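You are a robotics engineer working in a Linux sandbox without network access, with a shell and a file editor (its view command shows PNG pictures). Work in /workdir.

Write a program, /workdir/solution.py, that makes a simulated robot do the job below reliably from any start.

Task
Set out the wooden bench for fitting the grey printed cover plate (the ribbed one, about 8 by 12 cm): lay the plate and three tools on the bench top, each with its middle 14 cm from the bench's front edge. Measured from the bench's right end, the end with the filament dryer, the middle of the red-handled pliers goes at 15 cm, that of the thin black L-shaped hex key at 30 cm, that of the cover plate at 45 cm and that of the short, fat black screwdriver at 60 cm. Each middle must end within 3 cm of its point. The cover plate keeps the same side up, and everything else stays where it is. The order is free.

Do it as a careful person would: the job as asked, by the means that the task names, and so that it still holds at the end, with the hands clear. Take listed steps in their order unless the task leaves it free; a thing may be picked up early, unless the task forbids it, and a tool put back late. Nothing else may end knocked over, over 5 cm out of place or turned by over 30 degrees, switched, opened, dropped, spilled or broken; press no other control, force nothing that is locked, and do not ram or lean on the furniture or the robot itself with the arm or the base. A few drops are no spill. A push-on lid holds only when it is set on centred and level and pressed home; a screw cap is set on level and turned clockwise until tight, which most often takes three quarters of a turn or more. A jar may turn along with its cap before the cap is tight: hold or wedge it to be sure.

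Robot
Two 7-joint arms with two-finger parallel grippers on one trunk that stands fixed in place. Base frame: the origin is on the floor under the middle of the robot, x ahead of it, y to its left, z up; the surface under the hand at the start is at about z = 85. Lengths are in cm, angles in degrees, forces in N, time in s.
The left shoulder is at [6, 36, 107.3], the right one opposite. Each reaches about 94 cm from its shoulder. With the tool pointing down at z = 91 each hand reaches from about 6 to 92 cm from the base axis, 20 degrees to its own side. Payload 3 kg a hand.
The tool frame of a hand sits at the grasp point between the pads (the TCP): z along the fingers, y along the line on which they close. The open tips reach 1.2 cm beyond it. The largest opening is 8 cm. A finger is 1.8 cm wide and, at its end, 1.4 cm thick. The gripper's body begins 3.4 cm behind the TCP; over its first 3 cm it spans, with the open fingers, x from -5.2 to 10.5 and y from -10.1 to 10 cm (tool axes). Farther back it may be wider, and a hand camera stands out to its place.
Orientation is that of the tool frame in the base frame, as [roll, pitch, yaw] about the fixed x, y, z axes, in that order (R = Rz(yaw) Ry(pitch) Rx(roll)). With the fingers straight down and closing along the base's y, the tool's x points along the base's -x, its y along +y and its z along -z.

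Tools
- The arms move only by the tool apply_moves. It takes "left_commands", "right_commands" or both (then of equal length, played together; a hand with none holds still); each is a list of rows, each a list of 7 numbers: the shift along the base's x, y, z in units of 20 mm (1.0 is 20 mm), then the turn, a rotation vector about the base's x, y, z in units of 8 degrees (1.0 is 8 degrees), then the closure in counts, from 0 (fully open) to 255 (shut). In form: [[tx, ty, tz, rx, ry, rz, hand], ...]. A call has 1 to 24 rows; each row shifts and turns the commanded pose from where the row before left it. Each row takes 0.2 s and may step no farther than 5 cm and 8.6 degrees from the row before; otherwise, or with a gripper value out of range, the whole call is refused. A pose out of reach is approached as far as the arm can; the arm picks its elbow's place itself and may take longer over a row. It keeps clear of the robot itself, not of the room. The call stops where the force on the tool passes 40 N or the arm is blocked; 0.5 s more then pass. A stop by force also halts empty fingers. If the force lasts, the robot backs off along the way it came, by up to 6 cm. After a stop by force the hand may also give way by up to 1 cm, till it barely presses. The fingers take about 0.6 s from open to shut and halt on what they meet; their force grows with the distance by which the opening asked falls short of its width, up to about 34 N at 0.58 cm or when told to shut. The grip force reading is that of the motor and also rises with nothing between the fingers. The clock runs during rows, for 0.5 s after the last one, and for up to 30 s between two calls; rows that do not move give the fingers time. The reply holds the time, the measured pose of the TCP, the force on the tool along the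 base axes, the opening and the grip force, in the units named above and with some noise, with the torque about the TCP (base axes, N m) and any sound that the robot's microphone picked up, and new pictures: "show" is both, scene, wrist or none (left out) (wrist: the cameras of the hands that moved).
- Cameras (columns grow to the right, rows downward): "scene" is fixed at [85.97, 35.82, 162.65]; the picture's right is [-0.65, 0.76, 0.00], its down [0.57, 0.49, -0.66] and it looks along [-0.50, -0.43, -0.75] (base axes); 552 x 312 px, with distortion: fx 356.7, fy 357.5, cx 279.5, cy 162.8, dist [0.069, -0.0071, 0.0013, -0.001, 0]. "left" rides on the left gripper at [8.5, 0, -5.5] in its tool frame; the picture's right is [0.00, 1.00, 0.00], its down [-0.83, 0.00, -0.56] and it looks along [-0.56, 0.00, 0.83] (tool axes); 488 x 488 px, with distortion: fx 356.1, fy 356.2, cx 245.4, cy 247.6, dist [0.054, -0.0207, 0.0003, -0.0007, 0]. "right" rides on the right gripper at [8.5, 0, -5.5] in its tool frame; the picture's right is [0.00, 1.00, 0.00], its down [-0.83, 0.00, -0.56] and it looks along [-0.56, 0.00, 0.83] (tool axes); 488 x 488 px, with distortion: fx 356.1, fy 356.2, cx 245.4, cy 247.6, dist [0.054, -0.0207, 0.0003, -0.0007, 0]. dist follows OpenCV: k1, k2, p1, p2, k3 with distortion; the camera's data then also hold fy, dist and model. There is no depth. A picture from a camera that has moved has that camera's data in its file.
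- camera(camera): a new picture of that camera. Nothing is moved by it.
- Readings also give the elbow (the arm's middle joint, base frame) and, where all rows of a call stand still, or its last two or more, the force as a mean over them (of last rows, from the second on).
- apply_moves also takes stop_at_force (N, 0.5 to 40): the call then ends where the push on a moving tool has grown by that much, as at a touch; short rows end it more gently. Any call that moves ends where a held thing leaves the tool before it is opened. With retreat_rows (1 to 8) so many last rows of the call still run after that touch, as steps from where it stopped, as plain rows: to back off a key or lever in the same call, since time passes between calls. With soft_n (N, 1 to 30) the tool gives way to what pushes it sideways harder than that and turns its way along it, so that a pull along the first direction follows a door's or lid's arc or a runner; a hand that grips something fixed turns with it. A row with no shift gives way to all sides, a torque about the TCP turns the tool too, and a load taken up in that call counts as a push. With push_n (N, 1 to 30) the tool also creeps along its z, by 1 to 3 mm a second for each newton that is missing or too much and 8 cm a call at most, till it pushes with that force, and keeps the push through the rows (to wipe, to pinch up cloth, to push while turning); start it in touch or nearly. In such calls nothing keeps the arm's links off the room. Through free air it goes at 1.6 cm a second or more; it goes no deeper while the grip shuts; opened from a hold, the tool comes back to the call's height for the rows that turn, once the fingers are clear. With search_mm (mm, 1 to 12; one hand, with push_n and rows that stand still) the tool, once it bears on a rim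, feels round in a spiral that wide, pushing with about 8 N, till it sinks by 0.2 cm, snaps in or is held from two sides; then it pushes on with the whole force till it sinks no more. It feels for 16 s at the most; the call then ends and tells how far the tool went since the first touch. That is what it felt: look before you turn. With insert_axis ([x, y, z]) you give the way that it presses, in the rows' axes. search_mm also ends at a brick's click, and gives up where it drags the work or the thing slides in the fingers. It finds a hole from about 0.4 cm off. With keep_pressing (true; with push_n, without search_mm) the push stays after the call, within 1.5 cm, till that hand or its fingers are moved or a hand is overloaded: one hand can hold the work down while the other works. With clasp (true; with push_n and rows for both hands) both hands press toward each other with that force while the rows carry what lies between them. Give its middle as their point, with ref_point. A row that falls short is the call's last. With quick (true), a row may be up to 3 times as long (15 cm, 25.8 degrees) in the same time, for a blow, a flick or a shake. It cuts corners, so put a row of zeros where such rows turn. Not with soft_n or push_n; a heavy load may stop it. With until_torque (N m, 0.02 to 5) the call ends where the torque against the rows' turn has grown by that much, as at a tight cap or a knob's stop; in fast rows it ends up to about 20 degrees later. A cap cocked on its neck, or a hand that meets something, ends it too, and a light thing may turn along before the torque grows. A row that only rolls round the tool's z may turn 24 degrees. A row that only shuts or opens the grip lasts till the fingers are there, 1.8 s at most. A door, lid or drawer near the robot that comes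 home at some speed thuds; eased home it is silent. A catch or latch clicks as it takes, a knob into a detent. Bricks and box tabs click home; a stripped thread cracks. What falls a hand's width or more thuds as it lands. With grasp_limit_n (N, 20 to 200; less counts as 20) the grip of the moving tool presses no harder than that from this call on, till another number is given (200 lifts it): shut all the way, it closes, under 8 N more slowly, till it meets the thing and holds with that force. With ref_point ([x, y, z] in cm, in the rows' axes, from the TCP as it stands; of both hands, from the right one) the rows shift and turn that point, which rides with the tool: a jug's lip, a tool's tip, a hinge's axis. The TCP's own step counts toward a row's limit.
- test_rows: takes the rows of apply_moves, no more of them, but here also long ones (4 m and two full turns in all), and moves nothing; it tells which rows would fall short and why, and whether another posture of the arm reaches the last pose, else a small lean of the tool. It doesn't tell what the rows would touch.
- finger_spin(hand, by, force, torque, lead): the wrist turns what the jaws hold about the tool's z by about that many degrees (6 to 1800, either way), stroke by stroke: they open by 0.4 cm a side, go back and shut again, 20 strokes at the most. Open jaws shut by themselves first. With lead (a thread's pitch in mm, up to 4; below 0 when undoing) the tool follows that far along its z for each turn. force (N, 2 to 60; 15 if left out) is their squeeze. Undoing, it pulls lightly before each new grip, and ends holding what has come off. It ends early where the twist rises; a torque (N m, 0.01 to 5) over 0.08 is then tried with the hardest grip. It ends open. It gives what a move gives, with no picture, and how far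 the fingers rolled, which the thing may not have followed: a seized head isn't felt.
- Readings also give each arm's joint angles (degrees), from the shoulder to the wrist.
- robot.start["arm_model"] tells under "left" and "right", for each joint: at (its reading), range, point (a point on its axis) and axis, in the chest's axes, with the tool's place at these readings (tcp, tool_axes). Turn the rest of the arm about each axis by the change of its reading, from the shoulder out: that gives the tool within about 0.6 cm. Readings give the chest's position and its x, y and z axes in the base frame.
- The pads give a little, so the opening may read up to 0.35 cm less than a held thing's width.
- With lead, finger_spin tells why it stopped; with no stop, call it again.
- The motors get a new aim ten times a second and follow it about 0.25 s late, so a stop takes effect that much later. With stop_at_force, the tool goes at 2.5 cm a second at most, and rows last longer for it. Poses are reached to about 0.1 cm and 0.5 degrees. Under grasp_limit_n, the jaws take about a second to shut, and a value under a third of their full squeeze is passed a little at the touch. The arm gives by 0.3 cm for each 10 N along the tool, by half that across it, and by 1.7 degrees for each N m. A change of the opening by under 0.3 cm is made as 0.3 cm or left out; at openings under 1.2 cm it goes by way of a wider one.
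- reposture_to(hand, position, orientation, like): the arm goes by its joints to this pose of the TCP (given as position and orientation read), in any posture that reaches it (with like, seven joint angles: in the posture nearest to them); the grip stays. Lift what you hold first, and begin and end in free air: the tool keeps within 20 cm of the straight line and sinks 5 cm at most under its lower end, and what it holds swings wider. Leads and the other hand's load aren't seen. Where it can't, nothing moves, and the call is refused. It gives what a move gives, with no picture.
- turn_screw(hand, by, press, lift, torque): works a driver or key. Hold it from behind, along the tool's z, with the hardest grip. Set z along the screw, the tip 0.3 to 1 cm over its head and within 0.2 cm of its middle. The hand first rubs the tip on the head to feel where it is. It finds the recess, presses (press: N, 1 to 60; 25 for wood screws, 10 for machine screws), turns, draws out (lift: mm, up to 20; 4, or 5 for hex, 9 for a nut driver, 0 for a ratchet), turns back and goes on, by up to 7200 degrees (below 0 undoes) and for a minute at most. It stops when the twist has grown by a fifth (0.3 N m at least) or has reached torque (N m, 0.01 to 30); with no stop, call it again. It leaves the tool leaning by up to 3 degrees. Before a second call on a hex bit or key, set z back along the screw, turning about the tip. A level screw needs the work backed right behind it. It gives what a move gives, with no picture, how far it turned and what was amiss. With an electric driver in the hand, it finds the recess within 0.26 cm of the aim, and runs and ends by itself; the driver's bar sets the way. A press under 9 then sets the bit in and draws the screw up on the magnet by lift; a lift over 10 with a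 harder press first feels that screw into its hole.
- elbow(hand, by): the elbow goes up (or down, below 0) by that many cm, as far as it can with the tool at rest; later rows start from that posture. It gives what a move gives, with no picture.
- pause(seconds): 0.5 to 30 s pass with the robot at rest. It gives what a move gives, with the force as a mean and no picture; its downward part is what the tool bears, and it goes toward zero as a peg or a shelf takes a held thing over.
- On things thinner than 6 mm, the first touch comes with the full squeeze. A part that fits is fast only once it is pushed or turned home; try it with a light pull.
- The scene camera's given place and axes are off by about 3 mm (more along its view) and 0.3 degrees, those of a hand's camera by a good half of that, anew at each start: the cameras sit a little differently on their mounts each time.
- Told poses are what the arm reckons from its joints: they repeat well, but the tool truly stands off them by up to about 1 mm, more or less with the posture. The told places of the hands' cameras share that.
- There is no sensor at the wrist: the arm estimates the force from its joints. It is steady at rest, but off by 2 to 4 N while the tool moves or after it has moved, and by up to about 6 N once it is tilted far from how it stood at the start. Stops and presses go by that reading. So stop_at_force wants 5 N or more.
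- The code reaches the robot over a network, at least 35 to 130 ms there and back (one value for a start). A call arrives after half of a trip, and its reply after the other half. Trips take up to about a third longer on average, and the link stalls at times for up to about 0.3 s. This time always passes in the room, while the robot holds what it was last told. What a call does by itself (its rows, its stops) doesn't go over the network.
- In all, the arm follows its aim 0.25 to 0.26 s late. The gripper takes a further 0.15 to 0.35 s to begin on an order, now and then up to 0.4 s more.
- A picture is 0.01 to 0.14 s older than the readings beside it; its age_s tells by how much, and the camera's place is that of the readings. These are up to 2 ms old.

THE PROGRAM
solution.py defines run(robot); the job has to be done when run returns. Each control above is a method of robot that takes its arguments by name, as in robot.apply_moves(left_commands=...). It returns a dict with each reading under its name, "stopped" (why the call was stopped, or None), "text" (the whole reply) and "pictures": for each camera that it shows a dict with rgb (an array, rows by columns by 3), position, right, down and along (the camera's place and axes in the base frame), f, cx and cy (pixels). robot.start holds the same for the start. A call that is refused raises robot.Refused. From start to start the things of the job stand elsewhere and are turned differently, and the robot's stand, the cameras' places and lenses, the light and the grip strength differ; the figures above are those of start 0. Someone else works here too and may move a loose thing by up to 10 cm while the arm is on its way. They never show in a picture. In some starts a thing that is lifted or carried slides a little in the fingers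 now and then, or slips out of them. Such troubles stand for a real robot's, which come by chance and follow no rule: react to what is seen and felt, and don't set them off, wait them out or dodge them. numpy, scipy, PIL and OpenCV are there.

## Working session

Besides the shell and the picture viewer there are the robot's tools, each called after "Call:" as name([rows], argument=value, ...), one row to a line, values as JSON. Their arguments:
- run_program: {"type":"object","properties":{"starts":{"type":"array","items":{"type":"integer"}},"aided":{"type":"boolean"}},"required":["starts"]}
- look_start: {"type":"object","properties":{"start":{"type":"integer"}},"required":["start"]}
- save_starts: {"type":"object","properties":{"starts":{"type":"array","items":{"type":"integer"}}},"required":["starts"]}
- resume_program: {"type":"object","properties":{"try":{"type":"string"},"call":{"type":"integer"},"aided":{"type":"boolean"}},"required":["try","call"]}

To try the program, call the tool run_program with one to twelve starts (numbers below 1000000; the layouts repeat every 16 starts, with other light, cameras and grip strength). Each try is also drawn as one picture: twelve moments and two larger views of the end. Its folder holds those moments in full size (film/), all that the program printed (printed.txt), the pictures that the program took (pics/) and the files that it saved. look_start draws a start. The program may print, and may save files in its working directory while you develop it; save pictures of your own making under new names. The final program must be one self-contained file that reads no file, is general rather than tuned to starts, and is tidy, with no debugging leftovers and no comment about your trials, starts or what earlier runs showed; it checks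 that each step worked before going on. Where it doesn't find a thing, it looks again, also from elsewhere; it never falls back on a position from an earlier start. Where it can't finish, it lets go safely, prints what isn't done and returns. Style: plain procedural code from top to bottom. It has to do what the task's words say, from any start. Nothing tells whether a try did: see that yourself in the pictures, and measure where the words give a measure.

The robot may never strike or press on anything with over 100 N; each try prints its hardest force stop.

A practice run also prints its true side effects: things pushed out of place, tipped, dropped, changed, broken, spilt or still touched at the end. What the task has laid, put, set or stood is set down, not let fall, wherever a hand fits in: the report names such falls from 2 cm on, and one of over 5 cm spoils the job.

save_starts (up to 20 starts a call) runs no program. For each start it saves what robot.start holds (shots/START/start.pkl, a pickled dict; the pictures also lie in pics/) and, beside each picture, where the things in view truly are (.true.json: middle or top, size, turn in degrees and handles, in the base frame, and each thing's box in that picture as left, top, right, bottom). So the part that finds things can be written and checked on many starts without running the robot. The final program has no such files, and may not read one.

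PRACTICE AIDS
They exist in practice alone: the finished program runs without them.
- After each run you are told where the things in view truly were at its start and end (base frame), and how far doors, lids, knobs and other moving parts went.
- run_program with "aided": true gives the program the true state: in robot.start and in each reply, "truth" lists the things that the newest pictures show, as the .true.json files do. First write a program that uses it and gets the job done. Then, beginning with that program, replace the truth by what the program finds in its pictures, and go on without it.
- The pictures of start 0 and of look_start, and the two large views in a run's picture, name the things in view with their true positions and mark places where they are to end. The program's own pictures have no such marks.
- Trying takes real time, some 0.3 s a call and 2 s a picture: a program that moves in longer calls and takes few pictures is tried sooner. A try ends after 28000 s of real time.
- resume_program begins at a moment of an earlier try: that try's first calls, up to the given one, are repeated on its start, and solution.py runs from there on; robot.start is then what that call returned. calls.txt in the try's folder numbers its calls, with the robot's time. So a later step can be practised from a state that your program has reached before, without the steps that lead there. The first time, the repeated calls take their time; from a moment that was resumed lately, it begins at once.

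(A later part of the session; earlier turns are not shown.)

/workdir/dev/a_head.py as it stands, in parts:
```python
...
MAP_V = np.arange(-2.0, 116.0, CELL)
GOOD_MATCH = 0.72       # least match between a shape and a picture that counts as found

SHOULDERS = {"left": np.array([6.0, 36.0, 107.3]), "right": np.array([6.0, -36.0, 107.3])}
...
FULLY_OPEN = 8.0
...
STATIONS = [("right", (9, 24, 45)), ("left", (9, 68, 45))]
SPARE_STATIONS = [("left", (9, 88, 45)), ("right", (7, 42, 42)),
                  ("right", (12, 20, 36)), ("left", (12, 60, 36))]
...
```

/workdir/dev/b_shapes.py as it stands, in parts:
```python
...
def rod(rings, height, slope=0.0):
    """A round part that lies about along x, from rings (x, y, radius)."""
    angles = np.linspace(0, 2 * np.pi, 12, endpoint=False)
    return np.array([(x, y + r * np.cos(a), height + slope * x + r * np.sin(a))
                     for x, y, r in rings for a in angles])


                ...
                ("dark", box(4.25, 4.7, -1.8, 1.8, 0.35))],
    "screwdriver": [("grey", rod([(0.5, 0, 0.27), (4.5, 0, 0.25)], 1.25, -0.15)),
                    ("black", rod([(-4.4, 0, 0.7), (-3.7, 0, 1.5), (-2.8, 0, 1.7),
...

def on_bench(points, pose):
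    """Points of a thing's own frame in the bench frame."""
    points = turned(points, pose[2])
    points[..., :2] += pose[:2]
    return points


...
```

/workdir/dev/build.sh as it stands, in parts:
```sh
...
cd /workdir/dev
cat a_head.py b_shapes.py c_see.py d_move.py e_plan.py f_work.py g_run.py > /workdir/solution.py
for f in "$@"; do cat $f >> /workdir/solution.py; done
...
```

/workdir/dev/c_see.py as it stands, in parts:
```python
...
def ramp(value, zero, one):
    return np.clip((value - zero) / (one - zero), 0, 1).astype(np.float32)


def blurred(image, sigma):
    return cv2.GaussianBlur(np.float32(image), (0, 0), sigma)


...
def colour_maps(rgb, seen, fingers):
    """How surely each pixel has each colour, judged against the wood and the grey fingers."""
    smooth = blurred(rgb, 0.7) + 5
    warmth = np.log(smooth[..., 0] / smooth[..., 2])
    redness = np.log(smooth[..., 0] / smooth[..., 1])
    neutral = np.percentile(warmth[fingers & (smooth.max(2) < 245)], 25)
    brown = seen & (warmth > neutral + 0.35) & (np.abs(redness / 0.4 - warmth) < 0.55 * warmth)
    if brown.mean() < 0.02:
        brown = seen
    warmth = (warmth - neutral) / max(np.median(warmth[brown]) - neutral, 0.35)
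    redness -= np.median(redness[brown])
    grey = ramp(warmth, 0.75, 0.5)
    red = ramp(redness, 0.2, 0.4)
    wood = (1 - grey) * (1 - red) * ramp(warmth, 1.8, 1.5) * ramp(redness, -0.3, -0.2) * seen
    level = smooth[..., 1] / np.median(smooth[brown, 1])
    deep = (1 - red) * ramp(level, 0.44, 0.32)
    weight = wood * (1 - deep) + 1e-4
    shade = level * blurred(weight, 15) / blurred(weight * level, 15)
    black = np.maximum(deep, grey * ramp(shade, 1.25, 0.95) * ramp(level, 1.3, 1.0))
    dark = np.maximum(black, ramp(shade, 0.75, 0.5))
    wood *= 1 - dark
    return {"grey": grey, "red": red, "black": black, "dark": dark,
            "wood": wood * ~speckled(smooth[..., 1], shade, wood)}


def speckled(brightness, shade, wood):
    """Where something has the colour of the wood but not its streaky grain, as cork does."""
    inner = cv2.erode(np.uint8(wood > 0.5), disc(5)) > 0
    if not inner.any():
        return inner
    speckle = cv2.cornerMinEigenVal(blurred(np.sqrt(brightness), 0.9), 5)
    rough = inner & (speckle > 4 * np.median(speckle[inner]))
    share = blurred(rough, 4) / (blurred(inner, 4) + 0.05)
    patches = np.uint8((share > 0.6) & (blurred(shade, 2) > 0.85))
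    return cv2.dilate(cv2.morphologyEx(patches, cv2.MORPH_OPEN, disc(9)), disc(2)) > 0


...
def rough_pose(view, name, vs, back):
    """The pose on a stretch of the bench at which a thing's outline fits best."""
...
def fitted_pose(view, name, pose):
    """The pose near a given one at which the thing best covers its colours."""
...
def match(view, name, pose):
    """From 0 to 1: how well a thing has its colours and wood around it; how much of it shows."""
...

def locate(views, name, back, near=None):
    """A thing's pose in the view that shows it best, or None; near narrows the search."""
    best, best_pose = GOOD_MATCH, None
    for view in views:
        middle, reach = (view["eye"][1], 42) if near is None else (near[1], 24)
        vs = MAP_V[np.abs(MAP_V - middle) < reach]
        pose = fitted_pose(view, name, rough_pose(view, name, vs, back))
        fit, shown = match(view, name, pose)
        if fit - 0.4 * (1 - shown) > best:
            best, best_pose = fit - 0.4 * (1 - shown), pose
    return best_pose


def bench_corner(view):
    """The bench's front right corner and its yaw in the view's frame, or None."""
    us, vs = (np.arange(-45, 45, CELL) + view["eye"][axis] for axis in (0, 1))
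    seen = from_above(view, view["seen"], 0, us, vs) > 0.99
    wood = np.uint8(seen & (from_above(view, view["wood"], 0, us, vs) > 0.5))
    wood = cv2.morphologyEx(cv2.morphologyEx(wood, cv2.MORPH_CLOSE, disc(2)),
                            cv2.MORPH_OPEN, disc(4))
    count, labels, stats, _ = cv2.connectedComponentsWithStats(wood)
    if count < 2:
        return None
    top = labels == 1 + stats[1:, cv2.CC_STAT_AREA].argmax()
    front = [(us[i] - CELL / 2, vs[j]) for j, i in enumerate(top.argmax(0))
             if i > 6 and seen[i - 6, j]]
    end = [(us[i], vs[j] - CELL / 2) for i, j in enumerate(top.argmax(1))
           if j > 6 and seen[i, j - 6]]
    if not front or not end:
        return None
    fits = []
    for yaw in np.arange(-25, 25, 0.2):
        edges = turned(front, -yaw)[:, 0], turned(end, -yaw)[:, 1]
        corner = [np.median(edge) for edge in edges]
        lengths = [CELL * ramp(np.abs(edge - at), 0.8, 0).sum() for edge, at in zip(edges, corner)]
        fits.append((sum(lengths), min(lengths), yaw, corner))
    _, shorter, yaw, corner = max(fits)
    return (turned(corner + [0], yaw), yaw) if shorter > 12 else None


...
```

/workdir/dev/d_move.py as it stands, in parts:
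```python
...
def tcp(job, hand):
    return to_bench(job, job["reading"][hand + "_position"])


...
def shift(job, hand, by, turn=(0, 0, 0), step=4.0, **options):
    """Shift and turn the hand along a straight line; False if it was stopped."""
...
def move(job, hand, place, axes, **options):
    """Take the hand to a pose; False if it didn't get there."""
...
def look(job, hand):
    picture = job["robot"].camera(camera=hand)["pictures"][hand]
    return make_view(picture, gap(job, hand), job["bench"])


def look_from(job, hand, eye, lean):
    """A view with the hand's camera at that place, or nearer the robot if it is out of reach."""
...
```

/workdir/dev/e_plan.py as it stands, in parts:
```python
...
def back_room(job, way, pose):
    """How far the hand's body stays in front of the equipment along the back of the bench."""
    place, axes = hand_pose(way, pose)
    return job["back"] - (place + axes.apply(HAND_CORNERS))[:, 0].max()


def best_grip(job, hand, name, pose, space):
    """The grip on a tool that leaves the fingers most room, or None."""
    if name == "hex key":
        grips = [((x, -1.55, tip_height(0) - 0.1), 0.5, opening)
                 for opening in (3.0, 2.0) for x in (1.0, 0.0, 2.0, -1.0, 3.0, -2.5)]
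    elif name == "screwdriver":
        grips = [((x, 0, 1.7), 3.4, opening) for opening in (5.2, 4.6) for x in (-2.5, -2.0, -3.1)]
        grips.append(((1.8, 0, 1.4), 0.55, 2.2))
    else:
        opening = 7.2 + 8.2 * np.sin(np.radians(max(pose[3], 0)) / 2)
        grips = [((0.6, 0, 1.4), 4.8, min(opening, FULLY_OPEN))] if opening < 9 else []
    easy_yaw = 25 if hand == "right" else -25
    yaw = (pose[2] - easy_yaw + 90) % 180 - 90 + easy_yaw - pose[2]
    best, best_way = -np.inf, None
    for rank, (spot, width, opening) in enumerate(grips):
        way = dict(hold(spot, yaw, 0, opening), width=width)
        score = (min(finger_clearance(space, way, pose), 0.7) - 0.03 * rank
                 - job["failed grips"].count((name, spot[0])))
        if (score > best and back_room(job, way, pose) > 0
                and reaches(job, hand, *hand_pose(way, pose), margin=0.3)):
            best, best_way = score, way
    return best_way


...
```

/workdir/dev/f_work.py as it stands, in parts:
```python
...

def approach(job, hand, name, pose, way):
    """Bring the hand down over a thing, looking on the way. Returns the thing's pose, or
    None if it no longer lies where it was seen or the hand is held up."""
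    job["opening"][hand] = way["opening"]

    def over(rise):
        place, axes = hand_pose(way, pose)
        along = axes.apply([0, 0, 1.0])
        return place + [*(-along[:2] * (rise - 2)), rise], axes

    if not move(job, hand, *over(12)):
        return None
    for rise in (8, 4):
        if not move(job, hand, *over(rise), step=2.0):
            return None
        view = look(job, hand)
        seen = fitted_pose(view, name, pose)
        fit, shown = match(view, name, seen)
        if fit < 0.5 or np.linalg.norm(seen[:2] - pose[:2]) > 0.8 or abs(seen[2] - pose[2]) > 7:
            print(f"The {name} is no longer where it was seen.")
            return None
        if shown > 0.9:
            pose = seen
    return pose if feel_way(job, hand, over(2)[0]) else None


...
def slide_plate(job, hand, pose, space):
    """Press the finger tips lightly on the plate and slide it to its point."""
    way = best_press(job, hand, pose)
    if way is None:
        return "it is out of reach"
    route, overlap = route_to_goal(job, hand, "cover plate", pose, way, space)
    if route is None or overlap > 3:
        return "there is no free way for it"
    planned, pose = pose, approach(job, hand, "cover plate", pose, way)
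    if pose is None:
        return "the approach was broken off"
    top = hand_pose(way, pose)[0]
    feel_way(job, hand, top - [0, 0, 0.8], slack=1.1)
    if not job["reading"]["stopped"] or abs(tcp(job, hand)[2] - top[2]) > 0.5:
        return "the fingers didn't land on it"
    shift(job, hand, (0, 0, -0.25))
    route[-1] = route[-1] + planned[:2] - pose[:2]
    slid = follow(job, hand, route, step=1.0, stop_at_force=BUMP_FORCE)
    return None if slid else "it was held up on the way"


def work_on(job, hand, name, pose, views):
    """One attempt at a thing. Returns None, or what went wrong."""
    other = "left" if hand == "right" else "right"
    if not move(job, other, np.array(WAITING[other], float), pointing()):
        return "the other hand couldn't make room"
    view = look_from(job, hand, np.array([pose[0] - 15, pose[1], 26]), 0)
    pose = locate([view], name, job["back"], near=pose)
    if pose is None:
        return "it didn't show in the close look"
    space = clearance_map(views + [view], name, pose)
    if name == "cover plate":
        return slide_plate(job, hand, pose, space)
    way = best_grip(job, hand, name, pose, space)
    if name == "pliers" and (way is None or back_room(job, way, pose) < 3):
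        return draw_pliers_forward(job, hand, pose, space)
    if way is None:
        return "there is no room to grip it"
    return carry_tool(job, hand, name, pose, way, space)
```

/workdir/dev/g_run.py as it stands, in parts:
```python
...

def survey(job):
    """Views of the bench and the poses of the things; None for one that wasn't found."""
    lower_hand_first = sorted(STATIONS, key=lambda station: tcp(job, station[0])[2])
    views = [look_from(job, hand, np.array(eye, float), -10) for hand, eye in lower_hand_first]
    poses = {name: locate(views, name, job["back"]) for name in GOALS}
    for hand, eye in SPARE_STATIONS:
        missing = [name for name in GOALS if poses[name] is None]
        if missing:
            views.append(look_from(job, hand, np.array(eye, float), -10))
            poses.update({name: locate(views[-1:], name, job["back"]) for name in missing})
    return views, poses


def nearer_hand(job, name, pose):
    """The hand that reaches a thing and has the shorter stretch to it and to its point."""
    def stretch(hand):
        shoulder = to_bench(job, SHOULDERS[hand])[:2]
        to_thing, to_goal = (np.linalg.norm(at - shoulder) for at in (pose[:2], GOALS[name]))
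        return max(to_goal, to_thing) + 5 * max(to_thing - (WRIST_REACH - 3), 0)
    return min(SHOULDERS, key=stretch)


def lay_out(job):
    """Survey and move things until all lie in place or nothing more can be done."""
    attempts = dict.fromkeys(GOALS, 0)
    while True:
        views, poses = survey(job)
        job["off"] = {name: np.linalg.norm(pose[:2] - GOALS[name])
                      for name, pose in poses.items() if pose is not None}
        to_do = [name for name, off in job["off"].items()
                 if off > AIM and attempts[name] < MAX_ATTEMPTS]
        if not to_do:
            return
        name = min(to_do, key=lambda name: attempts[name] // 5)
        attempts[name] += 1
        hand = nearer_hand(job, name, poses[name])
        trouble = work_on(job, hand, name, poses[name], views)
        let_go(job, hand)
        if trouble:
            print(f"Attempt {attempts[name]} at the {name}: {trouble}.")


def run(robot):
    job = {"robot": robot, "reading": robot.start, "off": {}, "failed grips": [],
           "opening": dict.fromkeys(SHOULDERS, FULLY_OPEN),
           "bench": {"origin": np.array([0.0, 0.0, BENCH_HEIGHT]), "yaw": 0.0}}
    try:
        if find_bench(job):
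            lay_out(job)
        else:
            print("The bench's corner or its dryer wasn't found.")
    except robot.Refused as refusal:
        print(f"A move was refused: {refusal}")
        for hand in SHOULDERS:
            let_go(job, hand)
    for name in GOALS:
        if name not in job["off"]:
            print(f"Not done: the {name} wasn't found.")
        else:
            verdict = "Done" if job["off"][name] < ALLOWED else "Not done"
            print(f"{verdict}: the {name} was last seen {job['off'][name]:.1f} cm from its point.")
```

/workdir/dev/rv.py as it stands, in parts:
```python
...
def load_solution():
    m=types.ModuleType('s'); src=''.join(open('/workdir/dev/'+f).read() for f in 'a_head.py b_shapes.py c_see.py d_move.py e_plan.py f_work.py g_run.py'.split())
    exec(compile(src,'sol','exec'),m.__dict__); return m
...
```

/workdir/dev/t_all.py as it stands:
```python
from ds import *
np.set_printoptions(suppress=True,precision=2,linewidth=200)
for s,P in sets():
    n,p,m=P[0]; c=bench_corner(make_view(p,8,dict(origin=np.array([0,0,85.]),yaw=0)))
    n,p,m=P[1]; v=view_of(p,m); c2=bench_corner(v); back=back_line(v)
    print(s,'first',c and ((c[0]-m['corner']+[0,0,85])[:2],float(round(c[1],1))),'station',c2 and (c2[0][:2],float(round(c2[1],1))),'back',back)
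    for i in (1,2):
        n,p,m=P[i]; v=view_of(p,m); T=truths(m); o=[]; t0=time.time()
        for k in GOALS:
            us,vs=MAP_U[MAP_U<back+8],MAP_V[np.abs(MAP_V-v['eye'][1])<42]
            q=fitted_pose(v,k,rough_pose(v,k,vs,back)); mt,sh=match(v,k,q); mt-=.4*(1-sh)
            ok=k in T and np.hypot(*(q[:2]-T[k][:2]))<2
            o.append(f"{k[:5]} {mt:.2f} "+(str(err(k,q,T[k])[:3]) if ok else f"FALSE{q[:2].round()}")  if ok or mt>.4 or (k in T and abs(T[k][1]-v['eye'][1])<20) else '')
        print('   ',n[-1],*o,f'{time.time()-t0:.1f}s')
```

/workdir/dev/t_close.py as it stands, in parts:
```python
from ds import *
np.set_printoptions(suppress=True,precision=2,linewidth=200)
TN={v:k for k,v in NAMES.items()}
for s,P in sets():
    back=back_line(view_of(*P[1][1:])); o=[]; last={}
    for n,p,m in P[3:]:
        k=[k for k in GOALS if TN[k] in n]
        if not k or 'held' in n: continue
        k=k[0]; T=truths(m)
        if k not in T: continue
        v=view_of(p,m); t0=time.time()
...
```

View /workdir/viz/o.png

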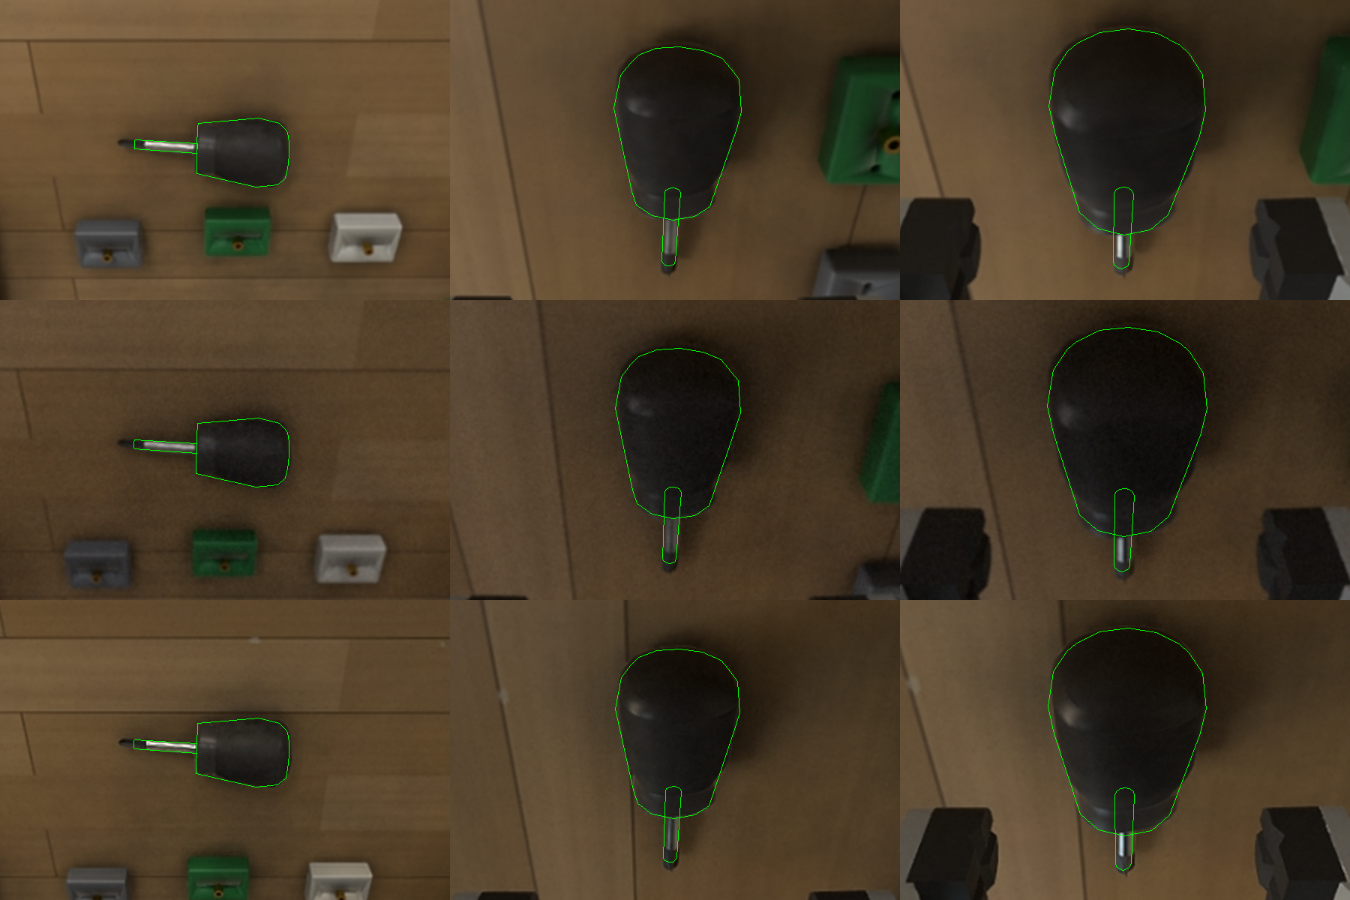

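```bash
cd /workdir/dev; python - <<'E'
s=open('b_shapes.py').read()
a=s.index('    "screwdriver": [("grey"'); b=s.index('def on_bench')
s=s[:a]+'''    "screwdriver": [("grey", rod([(0.5, 0, 0.27), (4.5, 0, 0.25)], 1.15, -0.1)),
                    ("black", rod([(-4.3, 0, 1.3), (-3.9, 0, 1.62), (-2.8, 0, 1.8),
                                   (0.5, 0, 1.33)], 1.15, -0.1))]}


'''+s[b:]
open('b_shapes.py','w').write(s)
E
python t_runs.py 009 010 | cut -c1-170; python t_all.py | cut -c1-220; python t_close.py
```

```text
009_start3

   pliers | h26 m0.97 d0.01 a0.1 e[0.07 0.1 ] | h11 m0.93 d0.02 a0.7 e[0.09 0.12] | h7 m0.73 d0.02 a0.8 e[0.07 0.12]
   pliers | h26 m0.99 d0.00 a-0.0 eNone | h15 m0.94 d0.40 a-1.6 eNone | h11 m0.95 d0.01 a0.1 eNone
   pliers | h26 m0.98 d0.01 a-0.0 eNone | h15 m0.95 d0.40 a-1.5 eNone | h11 m0.95 d0.04 a0.1 eNone
   hex ke | h26 m0.97 d0.01 a-0.1 e[-0.55 -0.23] | h15 m0.96 d0.16 a0.4 e[-0.41 -0.17] | h11 m0.98 d0.04 a-0.1 e[-0.37 -0.16]
   hex ke | h26 m0.98 d0.00 a0.0 eNone | h15 m0.96 d0.07 a0.3 eNone | h11 m0.96 d0.07 a-0.9 eNone
   hex ke | h26 m0.98 d0.00 a0.0 eNone | h15 m0.97 d0.09 a-0.5 eNone | h10 m0.97 d0.01 a0.5 eNone
   screwd | h26 m0.98 d0.08 a-1.8 e[ 0.2  -0.49] | h15 m0.99 d0.58 a-0.2 e[-0.35 -0.3 ] | h11 m1.00 d0.00 a-0.5 e[-0.35 -0.3 ]
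   cover  | h26 m1.00 d0.01 a-0.1 e[ 0.08 -0.04] | h15 m0.96 d0.09 a-0.1 e[0.12 0.04] | h10 m0.94 d0.04 a0.2 e[0.1  0.08]
010_start0

   pliers | h26 m0.96 d0.02 a0.1 e[ 0.16 -0.08] | h12 m0.95 d0.07 a0.4 e[ 0.23 -0.09] | h8 m0.95 d0.06 a0.5 e[ 0.26 -0.03]
   pliers | h26 m0.99 d0.01 a-0.0 eNone | h15 m0.92 d0.10 a-1.4 eNone | h11 m0.90 d0.07 a0.3 eNone
   hex ke | h26 m0.97 d0.03 a-0.0 e[-0.07 -0.09] | h15 m0.97 d0.03 a-0.3 e[-0.1 -0.1] | h11 m0.98 d0.08 a0.4 e[-0.1  -0.02]
   hex ke | h26 m0.97 d0.01 a0.1 eNone | h15 m0.95 d0.11 a0.5 eNone | h11 m0.96 d0.04 a-0.8 eNone
   screwd | h26 m0.98 d0.05 a-2.0 e[ 0.1  -0.08] | h15 m0.99 d0.19 a-0.2 e[-0.08 -0.04] | h11 m1.00 d0.04 a-0.4 e[-0.13 -0.03]
   cover  | h26 m0.99 d0.02 a0.0 e[-0.03 -0.06] | h14 m0.97 d0.07 a-0.0 e[ 0.01 -0.12] | h10 m0.94 d0.09 a0.0 e[ 0.05 -0.04]
010_start1

   pliers | h26 m0.95 d0.00 a-0.1 e[ 0.19 -0.22] | h12 m0.94 d0.12 a0.5 e[ 0.18 -0.09] | h8 m0.94 d0.04 a0.6 e[ 0.18 -0.13]
   pliers | h26 m0.97 d0.01 a-0.0 eNone | h15 m0.93 d0.29 a-1.6 eNone | h11 m0.93 d0.05 a-0.0 eNone
   hex ke | h26 m0.96 d0.00 a0.0 e[-0.06 -0.04] | h14 m0.94 d0.05 a-0.2 e[-0.   -0.06] | h11 m0.94 d0.16 a0.5 e[-0.16 -0.07]
   hex ke | h26 m0.96 d0.00 a0.0 e[-1.79  0.09] | h15 m0.92 d0.02 a-0.2 e[-1.78  0.11] | h11 m0.00 d12.09 a20.0 eNone
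   hex ke | h26 m0.97 d0.02 a0.0 eNone | h15 m0.93 d0.07 a-0.4 eNone | h11 m0.94 d0.08 a0.7 eNone
   screwd | h26 m0.97 d0.08 a-2.2 e[ 0.13 -0.01] | h15 m0.97 d0.13 a0.1 e[0.01 0.01] | h11 m0.92 d0.03 a-0.1 e[-0.02  0.01]
   cover  | h26 m0.98 d0.01 a0.0 e[-0.   -0.14] | h15 m0.90 d0.10 a0.5 e[ 0.05 -0.05] | h11 m0.91 d0.07 a-0.4 e[ 0.1 -0. ]
010_start4

   pliers | h26 m0.97 d0.05 a-0.0 e[-0.02  0.37] | h12 m0.95 d0.15 a0.5 e[0.13 0.37] | h8 m0.94 d0.04 a0.5 e[0.1 0.4]
   pliers | h26 m0.98 d0.02 a0.0 eNone | h15 m0.93 d0.55 a-1.5 eNone | h11 m0.92 d0.03 a0.1 eNone
   hex ke | h26 m0.96 d0.04 a-0.1 e[0.33 0.25] | h15 m0.98 d0.08 a-0.4 e[0.37 0.18] | h11 m0.97 d0.08 a-0.1 e[0.29 0.21]
   hex ke | h26 m0.96 d0.03 a0.1 eNone | h15 m0.97 d0.09 a-0.4 eNone | h10 m0.98 d0.05 a0.0 eNone
   screwd | h26 m0.98 d0.04 a-1.2 e[-0.26  0.3 ] | h15 m0.98 d0.48 a-0.7 e[0.21 0.18]
   screwd | h26 m0.98 d0.06 a-1.3 e[-0.25  0.4 ] | h15 m0.99 d0.47 a-0.5 e[0.17 0.19]
   screwd | h26 m0.97 d0.05 a-1.3 e[-0.29  0.37] | h15 m0.99 d0.48 a-0.2 e[0.17 0.21]
   screwd | h26 m0.98 d0.06 a-1.8 e[-0.26  0.36] | h15 m0.99 d0.42 a0.1 e[0.14 0.23] | h11 m1.00 d0.04 a-0.4 e[0.12 0.19]
   screwd | h26 m0.98 d0.07 a-1.5 eNone | h15 m0.99 d0.44 a-0.8 eNone | h11 m0.99 d0.06 a-0.4 eNone
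   cover  | h26 m0.97 d0.01 a-0.0 e[0.27 0.03] | h15 m0.96 d0.15 a0.8 e[0.37 0.14] | h11 m0.95 d0.06 a0.1 e[0.42 0.18]
010_start5

   pliers | h26 m0.97 d0.00 a-0.0 e[0.22 0.  ] | h11 m0.80 d0.01 a0.6 e[0.22 0.01] | h7 m0.63 d0.03 a0.8 e[0.2  0.03]
   pliers | h26 m0.99 d0.00 a0.0 eNone | h15 m0.93 d0.28 a-1.3 eNone | h11 m0.94 d0.00 a-0.1 eNone
   hex ke | h26 m0.96 d0.00 a0.0 e[-0.38 -0.01] | h15 m0.94 d0.03 a-0.4 e[-0.35 -0.  ] | h11 m0.93 d0.11 a0.1 e[-0.45 -0.03]
   screwd | h26 m0.97 d0.04 a-1.2 e[ 0.1  -0.27] | h15 m0.99 d0.27 a-0.5 e[-0.15 -0.17] | h11 m0.99 d0.08 a-0.1 e[-0.23 -0.18]
   cover  | h26 m0.98 d0.01 a0.2 e[ 0.11 -0.12] | h14 m0.97 d0.03 a-0.3 e[ 0.09 -0.13] | h10 m0.95 d0.07 a0.3 e[ 0.13 -0.07]
010_start7

   pliers | h26 m0.93 d0.01 a-0.1 e[ 0.15 -0.02] | h11 m0.85 d0.25 a1.1 e[ 0.26 -0.25] | h7 m0.59 d0.13 a0.4 e[ 0.29 -0.12]
   pliers | h26 m0.96 d0.00 a0.0 eNone | h15 m0.92 d0.17 a-1.5 eNone | h11 m0.90 d0.01 a-0.1 eNone
   hex ke | h26 m0.98 d0.01 a-0.0 e[ 0.2 -0.2] | h15 m0.97 d0.11 a0.3 e[ 0.19 -0.1 ] | h11 m0.98 d0.06 a0.4 e[ 0.13 -0.08]
   hex ke | h26 m0.95 d0.02 a-0.1 eNone | h15 m0.92 d0.04 a-0.1 eNone | h11 m0.95 d0.25 a0.6 eNone
   screwd | h26 m0.99 d0.06 a-1.5 e[0.14 0.19] | h15 m0.98 d0.36 a-0.7 e[ 0.08 -0.17] | h11 m0.99 d0.05 a0.1 e[ 0.1  -0.13]
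   cover  | h26 m1.00 d0.02 a0.3 e[-0.15 -0.02] | h14 m1.00 d0.07 a-0.1 e[-0.17 -0.09] | h10 m1.00 d0.03 a-0.1 e[-0.15 -0.1 ]
010_start8

   pliers | h26 m0.96 d0.00 a0.3 e[-0.18 -0.1 ] | h12 m0.94 d0.12 a0.3 e[-0.19  0.01] | h8 m0.94 d0.09 a0.5 e[-0.2  -0.08]
   pliers | h26 m0.97 d0.01 a-0.1 eNone | h15 m0.94 d0.10 a-1.7 eNone | h11 m0.94 d0.09 a0.5 eNone
   hex ke | h26 m0.96 d0.04 a-0.1 e[0.25 0.24] | h15 m0.92 d0.09 a0.4 e[0.27 0.15] | h11 m0.93 d0.06 a-0.1 e[0.21 0.12]
   screwd | h26 m0.95 d0.08 a-1.8 e[-0.14  0.36] | h15 m0.94 d0.33 a-0.2 e[0.   0.07] | h11 m0.91 d0.05 a0.1 e[0.01 0.02]
   cover  | h26 m0.98 d0.00 a-0.0 e[0.   0.25] | h13 m0.89 d0.10 a-0.1 e[0.1  0.22] | h9 m0.89 d0.03 a-0.2 e[0.11 0.19]
007_start3 first (array([-0.58, -0.1 ]), -0.0) station (array([-0.02,  0.03]), -0.0) back 40.25
    R plier 0.95 [0.13 0.09 1.29] hex k 0.61 FALSE[32.  8.]  cover 0.89 [ 0.09 -0.02  1.1 ] 2.4s
    L  hex k 0.95 [-0.56 -0.34  0.14] screw 0.98 [ 0.32 -0.55 -1.54] cover 0.49 FALSE[33. 37.] 2.7s
007_start5 first (array([-0.41, -0.09]), -0.0) station (array([ 0.06, -0.04]), -0.0) back 40.0
    R plier 0.93 [ 0.2  -0.03  1.13] hex k 0.63 FALSE[32.  8.]  cover 0.97 [-0.07 -0.31 -0.1 ] 2.3s
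    L  hex k 0.97 [-0.2  -0.09  0.01] screw 0.98 [ 0.13 -0.28 -0.92] cover 0.86 [-0.46 -0.28 -0.06] 2.7s
007_start7 first (array([-0.47, -0.06]), -0.0) station (array([-0.18, -0.16]), -0.0) back 39.75
    R plier 0.85 [-0.04  0.09  0.96] hex k 0.57 FALSE[32.  8.]  cover 0.99 [-0.09  0.21  0.17] 2.3s
    L  hex k 0.97 [ 0.1  -0.14  0.05] screw 0.95 [ 0.22  0.11 -1.52] cover 0.82 [ 0.03 -0.74 -0.13] 2.7s
008_start1 first (array([-0.24,  0.14]), -0.0) station (array([-0.17,  0.21]), -0.0) back 39.75
    R plier 0.93 [ 0.18 -0.29  0.69]   cover 0.89 [-0.19 -0.21  0.28] 2.4s
    L  hex k 0.97 [-0.05 -0.14 -0.03] screw 0.95 [ 0.16 -0.11 -1.59] cover 0.49 FALSE[34. 37.] 2.7s
008_start10 first (array([-0.19, -0.01]), -0.0) station (array([-0.26,  0.2 ]), -0.0) back 40.5
    R plier 0.96 [-0.13  0.2   0.85] hex k 0.60 FALSE[32.  8.]  cover 0.90 [0.14 0.3  0.29] 2.4s
    L  hex k 0.97 [ 0.19 -0.15 -0.09] screw 0.98 [ 0.08  0.1  -0.62] cover 0.69 FALSE[35. 36.] 2.7s
008_start11 first (array([-0.76, -0.03]), 0.4) station (array([-0.35,  0.17]), -0.0) back 39.75
    R plier 0.95 [-0.01 -0.25  1.45] hex k 0.54 FALSE[32.  8.]  cover 0.99 [-0.44  0.01  0.09] 2.4s
    L  hex k 0.97 [-0.28 -0.09 -0.2 ] screw 0.96 [ 0.05 -0.39 -1.31] cover 0.82 [-0.51 -0.27 -0.4 ] 2.6s
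008_start2 first (array([-0.23, -0.22]), -0.0) station (array([-0.32, -0.24]), -0.0) back 40.0
    R plier 0.95 [ 0.24 -0.01  1.13] hex k 0.60 FALSE[32.  8.]  cover 0.97 [-0.19 -0.15 -0.21] 2.3s
    L  hex k 0.97 [0.12 0.04 0.22] screw 0.93 [ 0.07  0.09 -1.16] cover 0.85 [ 0.05 -0.26  0.33] 2.5s
008_start20 first (array([-0.22,  0.02]), -0.2) station (array([-0.36, -0.03]), -0.4) back 40.25
    R plier 0.93 [0.11 0.16 0.88] hex k 0.59 FALSE[32.  8.]  cover 0.90 [ 0.16  0.21 -0.05] 2.3s
    L  hex k 0.96 [-0.1   0.28 -0.03] screw 0.98 [-0.24 -0.08 -0.92] cover 0.78 [-0.04 -0.28 -0.5 ] 2.5s
008_start22 first (array([-0.37,  0.26]), -0.0) station (array([-0.26,  0.33]), -0.4) back 39.75
    R plier 0.94 [ 0.02 -0.16  1.14] hex k 0.60 FALSE[32.  8.]  cover 0.89 [-0.16  0.07  0.84] 2.3s
    L  hex k 0.96 [-0.07  0.14  0.11] screw 0.95 [-0.01 -0.17 -1.47] cover 0.46 FALSE[34. 37.] 2.5s
008_start29 first (array([-0.79, -0.41]), -0.0) station (array([-0.24, -0.16]), -0.0) back 40.0
    R plier 0.94 [ 0.23 -0.12  1.11] hex k 0.54 FALSE[32.  8.]  cover 1.00 [-0.17 -0.13 -0.32] 2.2s
    L  hex k 0.97 [-0.05 -0.11  0.41] screw 0.97 [ 0.15 -0.13 -1.59] cover 0.82 [-0.21 -0.72 -0.48] 2.5s
008_start8 first (array([-0.34,  0.27]), -0.0) station (array([-0.08,  0.36]), -0.0) back 39.75
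    R plier 0.94 [-0.12 -0.14  0.78] hex k 0.58 FALSE[32.  8.] screw 0.61 [-0.74 -0.06 -3.36] cover 0.89 [-0.04  0.21  0.77] 2.2s
    L  hex k 0.96 [0.37 0.43 0.06] screw 0.91 [-0.49  0.19 -1.11] cover 0.43 FALSE[34. 38.] 2.5s
007_start3 40.25 
    close hex k m0.97 s1.00 e[-0.46 -0.18  0.02  0.  ] d0.00 
    hover hex k m0.96 s1.00 e[-0.47 -0.17 -0.35  0.  ] d0.02 
    close screw m0.98 s1.00 e[ 0.24 -0.45 -1.3   0.  ] d0.00 
    hover screw m0.89 s1.00 e[ 0.41  0.06 -0.37  0.  ] d4.84 
    hook  plier m0.64 s0.56 e[0.15 0.34 3.99 2.03] d0.28 
    hooke plier m0.65 s0.56 e[ 0.2   0.25  5.62 -0.27] d7.98 
    hover plier m0.94 s1.00 e[-0.25  0.01  0.14  0.26] d0.44
007_start5 40.0 
    hover plier m0.86 s0.94 e[ 0.72  1.35 -5.23 13.92] d1.14 
    hook  plier m0.00 s0.55 e[ -0.71   6.39  55.77 -26.02] d3.13 
    hooke plier m0.57 s0.61 e[-0.07  1.23 -2.88 25.43] d7.84
007_start7 39.75 
    hover screw m0.99 s1.00 e[ 0.07 -0.2  -1.47  0.  ] d0.32 
    hover plier m0.79 s0.95 e[ 0.23 -0.23  2.16  0.36] d0.21 
    hook  plier m0.63 s0.48 e[ 0.5   0.72 -0.05 12.69] d0.99 
    hooke plier m0.62 s0.50 e[0.53 0.57 1.1  9.57] d8.05
008_start1 39.75 
    low h hex k m0.70 s0.75 e[ 2.85 -0.2   1.01  0.  ] d1.05
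008_start10 40.5
008_start11 39.75 
    hover screw m0.98 s1.00 e[-0.22 -0.41 -1.42  0.  ] d0.37 
    low s screw m0.99 s1.00 e[-0.25 -0.41 -1.59  0.  ] d0.03
008_start2 40.0
008_start20 40.25
008_start22 39.75
008_start29 40.0
008_start8 39.75
```

```bash
cd /workdir/dev; python - <<'E'
s=open('c_see.py').read()
a=s.index('    level = smooth'); b=s.index('def speckled')
s=s[:a]+'''    level = smooth[..., 1] / np.median(smooth[brown, 1])
    shade = level * blurred(wood + 1e-4, 15) / blurred((wood + 1e-4) * level, 15)
    black = grey * ramp(shade, 1.25, 0.95) * ramp(level, 1.3, 1.0)
    dark = np.maximum(black, ramp(shade, 0.75, 0.5))
    black = np.maximum(black, (1 - red) * ramp(level, 0.44, 0.32))
    wood *= 1 - dark
    return {"grey": grey, "red": red, "black": black, "dark": dark,
            "wood": wood * ~speckled(smooth[..., 1], shade, wood)}


'''+s[b:]
open('c_see.py','w').write(s)
E
python t_runs.py 009 010 | grep -E "start|plier|screw" | cut -c1-170; python t_all.py | cut -c1-220 | grep -v first
```

```text
009_start3
   pliers | h26 m0.99 d0.01 a0.1 e[0.07 0.1 ] | h11 m0.97 d0.02 a0.7 e[0.09 0.12] | h7 m0.87 d0.02 a0.8 e[0.07 0.12]
   pliers | h26 m0.99 d0.00 a-0.0 eNone | h15 m0.97 d0.40 a-1.6 eNone | h11 m0.96 d0.01 a0.1 eNone
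   pliers | h26 m0.99 d0.01 a-0.0 eNone | h15 m0.97 d0.40 a-1.5 eNone | h11 m0.96 d0.04 a0.1 eNone
   screwd | h26 m0.98 d0.08 a-1.8 e[ 0.2  -0.49] | h15 m0.98 d0.58 a-0.2 e[-0.35 -0.3 ] | h11 m0.99 d0.00 a-0.5 e[-0.35 -0.3 ]
010_start0
   pliers | h26 m0.98 d0.02 a0.1 e[ 0.16 -0.08] | h12 m0.98 d0.07 a0.4 e[ 0.23 -0.09] | h8 m0.97 d0.06 a0.5 e[ 0.26 -0.03]
   pliers | h26 m0.99 d0.01 a-0.0 eNone | h15 m0.94 d0.10 a-1.4 eNone | h11 m0.91 d0.07 a0.3 eNone
   screwd | h26 m0.98 d0.05 a-2.0 e[ 0.1  -0.08] | h15 m0.97 d0.19 a-0.2 e[-0.08 -0.04] | h11 m0.98 d0.04 a-0.4 e[-0.13 -0.03]
010_start1
   pliers | h26 m0.97 d0.00 a-0.1 e[ 0.19 -0.22] | h12 m0.97 d0.12 a0.5 e[ 0.18 -0.09] | h8 m0.95 d0.04 a0.6 e[ 0.18 -0.13]
   pliers | h26 m0.98 d0.01 a-0.0 eNone | h15 m0.95 d0.29 a-1.6 eNone | h11 m0.95 d0.05 a-0.0 eNone
   screwd | h26 m0.97 d0.08 a-2.2 e[ 0.13 -0.01] | h15 m0.96 d0.14 a0.2 e[-0.    0.01] | h11 m0.91 d0.02 a-0.3 e[-0.02  0.01]
010_start4
   pliers | h26 m0.98 d0.05 a-0.0 e[-0.02  0.37] | h12 m0.97 d0.15 a0.5 e[0.13 0.37] | h8 m0.96 d0.04 a0.5 e[0.1 0.4]
   pliers | h26 m0.98 d0.02 a0.0 eNone | h15 m0.96 d0.55 a-1.5 eNone | h11 m0.94 d0.03 a0.1 eNone
   screwd | h26 m0.98 d0.04 a-1.2 e[-0.26  0.3 ] | h15 m0.97 d0.48 a-0.7 e[0.21 0.18]
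   screwd | h26 m0.98 d0.06 a-1.3 e[-0.25  0.4 ] | h15 m0.97 d0.47 a-0.5 e[0.17 0.19]
   screwd | h26 m0.97 d0.05 a-1.3 e[-0.29  0.37] | h15 m0.97 d0.48 a-0.2 e[0.17 0.21]
   screwd | h26 m0.98 d0.06 a-1.8 e[-0.26  0.36] | h15 m0.97 d0.42 a0.1 e[0.14 0.23] | h11 m0.99 d0.04 a-0.4 e[0.12 0.19]
   screwd | h26 m0.98 d0.07 a-1.5 eNone | h15 m0.98 d0.44 a-0.8 eNone | h11 m0.98 d0.06 a-0.4 eNone
010_start5
   pliers | h26 m0.99 d0.00 a-0.0 e[0.22 0.  ] | h11 m0.94 d0.01 a0.6 e[0.22 0.01] | h7 m0.79 d0.03 a0.8 e[0.2  0.03]
   pliers | h26 m0.99 d0.00 a0.0 eNone | h15 m0.96 d0.28 a-1.3 eNone | h11 m0.95 d0.00 a-0.1 eNone
   screwd | h26 m0.97 d0.04 a-1.2 e[ 0.1  -0.27] | h15 m0.98 d0.27 a-0.5 e[-0.15 -0.17] | h11 m0.99 d0.08 a-0.1 e[-0.23 -0.18]
010_start7
   pliers | h26 m0.98 d0.01 a-0.1 e[ 0.15 -0.02] | h11 m0.93 d0.25 a1.1 e[ 0.26 -0.25] | h7 m0.71 d0.13 a0.4 e[ 0.29 -0.12]
   pliers | h26 m0.98 d0.00 a0.0 eNone | h15 m0.96 d0.17 a-1.5 eNone | h11 m0.92 d0.01 a-0.1 eNone
   screwd | h26 m0.99 d0.06 a-1.5 e[0.14 0.19] | h15 m0.98 d0.37 a-0.1 e[ 0.06 -0.18] | h11 m0.99 d0.07 a-0.5 e[ 0.1  -0.13]
010_start8
   pliers | h26 m0.97 d0.00 a0.3 e[-0.18 -0.1 ] | h12 m0.97 d0.12 a0.3 e[-0.19  0.01] | h8 m0.96 d0.09 a0.5 e[-0.2  -0.08]
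   pliers | h26 m0.98 d0.01 a-0.1 eNone | h15 m0.96 d0.10 a-1.7 eNone | h11 m0.95 d0.09 a0.5 eNone
   screwd | h26 m0.96 d0.08 a-1.7 e[-0.14  0.36] | h15 m0.94 d0.31 a0.1 e[-0.    0.09] | h11 m0.87 d0.06 a-0.4 e[0.   0.02]
    R plier 0.96 [0.13 0.09 1.29] hex k 0.60 FALSE[32.  8.]  cover 0.89 [ 0.09 -0.02  1.1 ] 2.2s
    L  hex k 0.94 [-0.53 -0.35 -0.28] screw 0.98 [ 0.32 -0.55 -1.54] cover 0.51 FALSE[33. 37.] 2.5s
    R plier 0.96 [ 0.2  -0.03  1.13] hex k 0.62 FALSE[32.  8.] screw 0.45 FALSE[41. 24.] cover 0.97 [-0.07 -0.31 -0.1 ] 2.1s
    L  hex k 0.97 [-0.2  -0.09  0.01] screw 0.98 [ 0.13 -0.29 -0.88] cover 0.86 [-0.46 -0.28 -0.06] 2.4s
    R plier 0.95 [-0.04  0.09  0.96] hex k 0.57 FALSE[32.  8.]  cover 0.99 [-0.09  0.21  0.17] 2.1s
    L  hex k 0.97 [ 0.1  -0.14  0.05] screw 0.96 [ 0.2   0.11 -1.61] cover 0.82 [ 0.03 -0.74 -0.13] 2.4s
    R plier 0.94 [ 0.18 -0.29  0.69]   cover 0.89 [-0.19 -0.21  0.28] 2.2s
    L  hex k 0.97 [-0.08 -0.16  0.06] screw 0.95 [ 0.16 -0.11 -1.59] cover 0.49 FALSE[34. 37.] 2.4s
    R plier 0.96 [-0.13  0.2   0.85] hex k 0.58 FALSE[32.  8.]  cover 0.90 [0.14 0.3  0.29] 2.2s
    L  hex k 0.97 [ 0.2  -0.15 -0.  ] screw 0.98 [ 0.08  0.1  -0.62] cover 0.69 FALSE[35. 36.] 2.5s
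    R plier 0.95 [-0.01 -0.25  1.45] hex k 0.58 FALSE[32.  8.]  cover 0.99 [-0.44  0.01  0.09] 2.2s
    L  hex k 0.97 [-0.28 -0.09 -0.3 ] screw 0.96 [ 0.05 -0.4  -1.42] cover 0.82 [-0.51 -0.27 -0.4 ] 2.6s
    R plier 0.96 [ 0.24 -0.01  1.13] hex k 0.60 FALSE[32.  8.]  cover 0.97 [-0.19 -0.15 -0.21] 2.4s
    L  hex k 0.97 [0.12 0.04 0.22] screw 0.93 [ 0.07  0.09 -1.16] cover 0.85 [ 0.05 -0.26  0.33] 2.6s
    R plier 0.94 [0.11 0.13 0.88] hex k 0.59 FALSE[32.  8.] screw 0.40 FALSE[42. 23.] cover 0.90 [ 0.16  0.21 -0.05] 2.3s
    L  hex k 0.95 [-0.08  0.28 -0.11] screw 0.98 [-0.24 -0.08 -0.92] cover 0.78 [-0.04 -0.28 -0.5 ] 2.6s
    R plier 0.95 [ 0.02 -0.16  1.14] hex k 0.60 FALSE[31.  8.]  cover 0.89 [-0.16  0.07  0.84] 2.3s
    L  hex k 0.96 [-0.06  0.14 -0.11] screw 0.96 [-0.01 -0.17 -1.47] cover 0.47 FALSE[34. 37.] 2.5s
    R plier 0.95 [ 0.23 -0.12  1.11] hex k 0.53 FALSE[32.  8.]  cover 1.00 [-0.17 -0.13 -0.32] 2.2s
    L  hex k 0.97 [-0.1  -0.11  0.16] screw 0.97 [ 0.15 -0.13 -1.59] cover 0.82 [-0.21 -0.72 -0.48] 2.4s
    R plier 0.94 [-0.12 -0.14  0.78] hex k 0.57 FALSE[32.  8.] screw 0.62 [-0.74 -0.11 -2.57] cover 0.89 [-0.04  0.21  0.77] 2.1s
    L  hex k 0.96 [0.32 0.42 0.47] screw 0.91 [-0.49  0.19 -1.11] cover 0.44 FALSE[34. 38.] 2.4s
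```

```bash
cd /workdir/dev; python - <<'E'
def sub(f,a,b):
    s=open(f).read(); assert a in s,(f,a); open(f,'w').write(s.replace(a,b))
sub('a_head.py','''GOOD_MATCH = 0.72       # least match between a shape and a picture that counts as found
''','''FAIR_MATCH = 0.65       # least match between a shape and a picture that counts as found
SURE_MATCH = 0.84       # below this, the thing is looked for from more places
''')
sub('c_see.py',open('c_see.py').read().split('def locate')[1].split('def bench_corner')[0],'''(view, name, back, near=None):
    """How well a thing shows in a view, and its pose; near narrows the search."""
    middle, reach = (view["eye"][1], 42) if near is None else (near[1], 24)
    vs = MAP_V[np.abs(MAP_V - middle) < reach]
    pose = fitted_pose(view, name, rough_pose(view, name, vs, back))
    fit, shown = match(view, name, pose)
    return fit - 0.4 * (1 - shown), pose


''')
sub('g_run.py',open('g_run.py').read().split('def survey')[1].split('def nearer_hand')[0],'''(job):
    """Views of the bench, and the poses of the things that they show."""
    views, poses, scores = [], {}, dict.fromkeys(GOALS, FAIR_MATCH)
    lower_hand_first = sorted(STATIONS, key=lambda station: tcp(job, station[0])[2])
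    for station in lower_hand_first + SPARE_STATIONS:
        sought = [name for name in GOALS if station in STATIONS or scores[name] < SURE_MATCH]
        if not sought:
            break
        views.append(look_from(job, station[0], np.array(station[1], float), -10))
        for name in sought:
            score, pose = locate(views[-1], name, job["back"])
            if score > scores[name]:
                scores[name], poses[name] = score, pose
    return views, poses


''')
sub('g_run.py','''        job["off"] = {name: np.linalg.norm(pose[:2] - GOALS[name])
                      for name, pose in poses.items() if pose is not None}
''','''        job["off"] = {name: np.linalg.norm(poses[name][:2] - GOALS[name])
                      for name in GOALS if name in poses}
''')
sub('g_run.py','''            print(f"Not done: the {name} wasn't found.")''','''            print(f"Not done: {name}, not found.")''')
sub('g_run.py','''the {name} was last seen {job['off'][name]:.1f} cm from its point.''','''{name}, last seen {job['off'][name]:.1f} cm from the goal.''')
sub('f_work.py','''    pose = locate([view], name, job["back"], near=pose)
    if pose is None:
        return "it didn't show in the close look"
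''','''    score, pose = locate(view, name, job["back"], near=pose)
    if score < FAIR_MATCH:
        return "not found in the close look"
''')
sub('f_work.py','''    if name == "pliers" and (way is None or back_room(job, way, pose) < 3):
''','''    cramped = way is None or back_room(job, way, pose) < 3
    if name == "pliers" and cramped and pose[0] > job["back"] - 18:
''')
sub('f_work.py','''    for rise in (8, 4):
        if not move(job, hand, *over(rise), step=2.0):
            return None
        view = look(job, hand)
        seen = fitted_pose(view, name, pose)
        fit, shown = match(view, name, seen)
        if fit < 0.5 or np.linalg.norm(seen[:2] - pose[:2]) > 0.8 or abs(seen[2] - pose[2]) > 7:
            print(f"The {name} is no longer where it was seen.")
            return None
        if shown > 0.9:
            pose = seen
''','''    for rise, slack in ((8, 1.2), (4, 0.7)):
        if not move(job, hand, *over(rise), step=2.0):
            return None
        pose = checked_pose(job, hand, name, pose, slack)
        if pose is None:
            return None
''')
sub('f_work.py','''def approach(''','''def checked_pose(job, hand, name, pose, slack):
    """A thing's pose after a new look, or None if it is more than slack from where it was."""
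    view = look(job, hand)
    seen = fitted_pose(view, name, pose)
    fit, shown = match(view, name, seen)
    if fit < 0.5 or np.linalg.norm(seen[:2] - pose[:2]) > slack or abs(seen[2] - pose[2]) > 7:
        print(f"No longer in the same place: {name}.")
        return None
    return seen if shown > 0.9 else pose


def approach(''')
sub('f_work.py','''    shift(job, hand, (0, 0, -0.25))
''','''    checked_pose(job, hand, "cover plate", pose, 1.5)
    shift(job, hand, (0, 0, -0.25))
''')
sub('e_plan.py','''        grips = [((0.6, 0, 1.4), 4.8, min(opening, FULLY_OPEN))] if opening < 9 else []
''','''        grips = [((0.6, 0, 1.4), 4.8, min(opening, FULLY_OPEN))] if opening < 9 else []
        grips.append(((5.4, 0, 1.4), 2.3, 4.6))
''')
sub('e_plan.py','for x in (1.0, 0.0, 2.0, -1.0, 3.0, -2.5)]','for x in (1.0, 0.0, 2.0, -1.0, 3.0, -3.0)]')
E
./build.sh z_debug.py
```

```text
837 /workdir/solution.py
```

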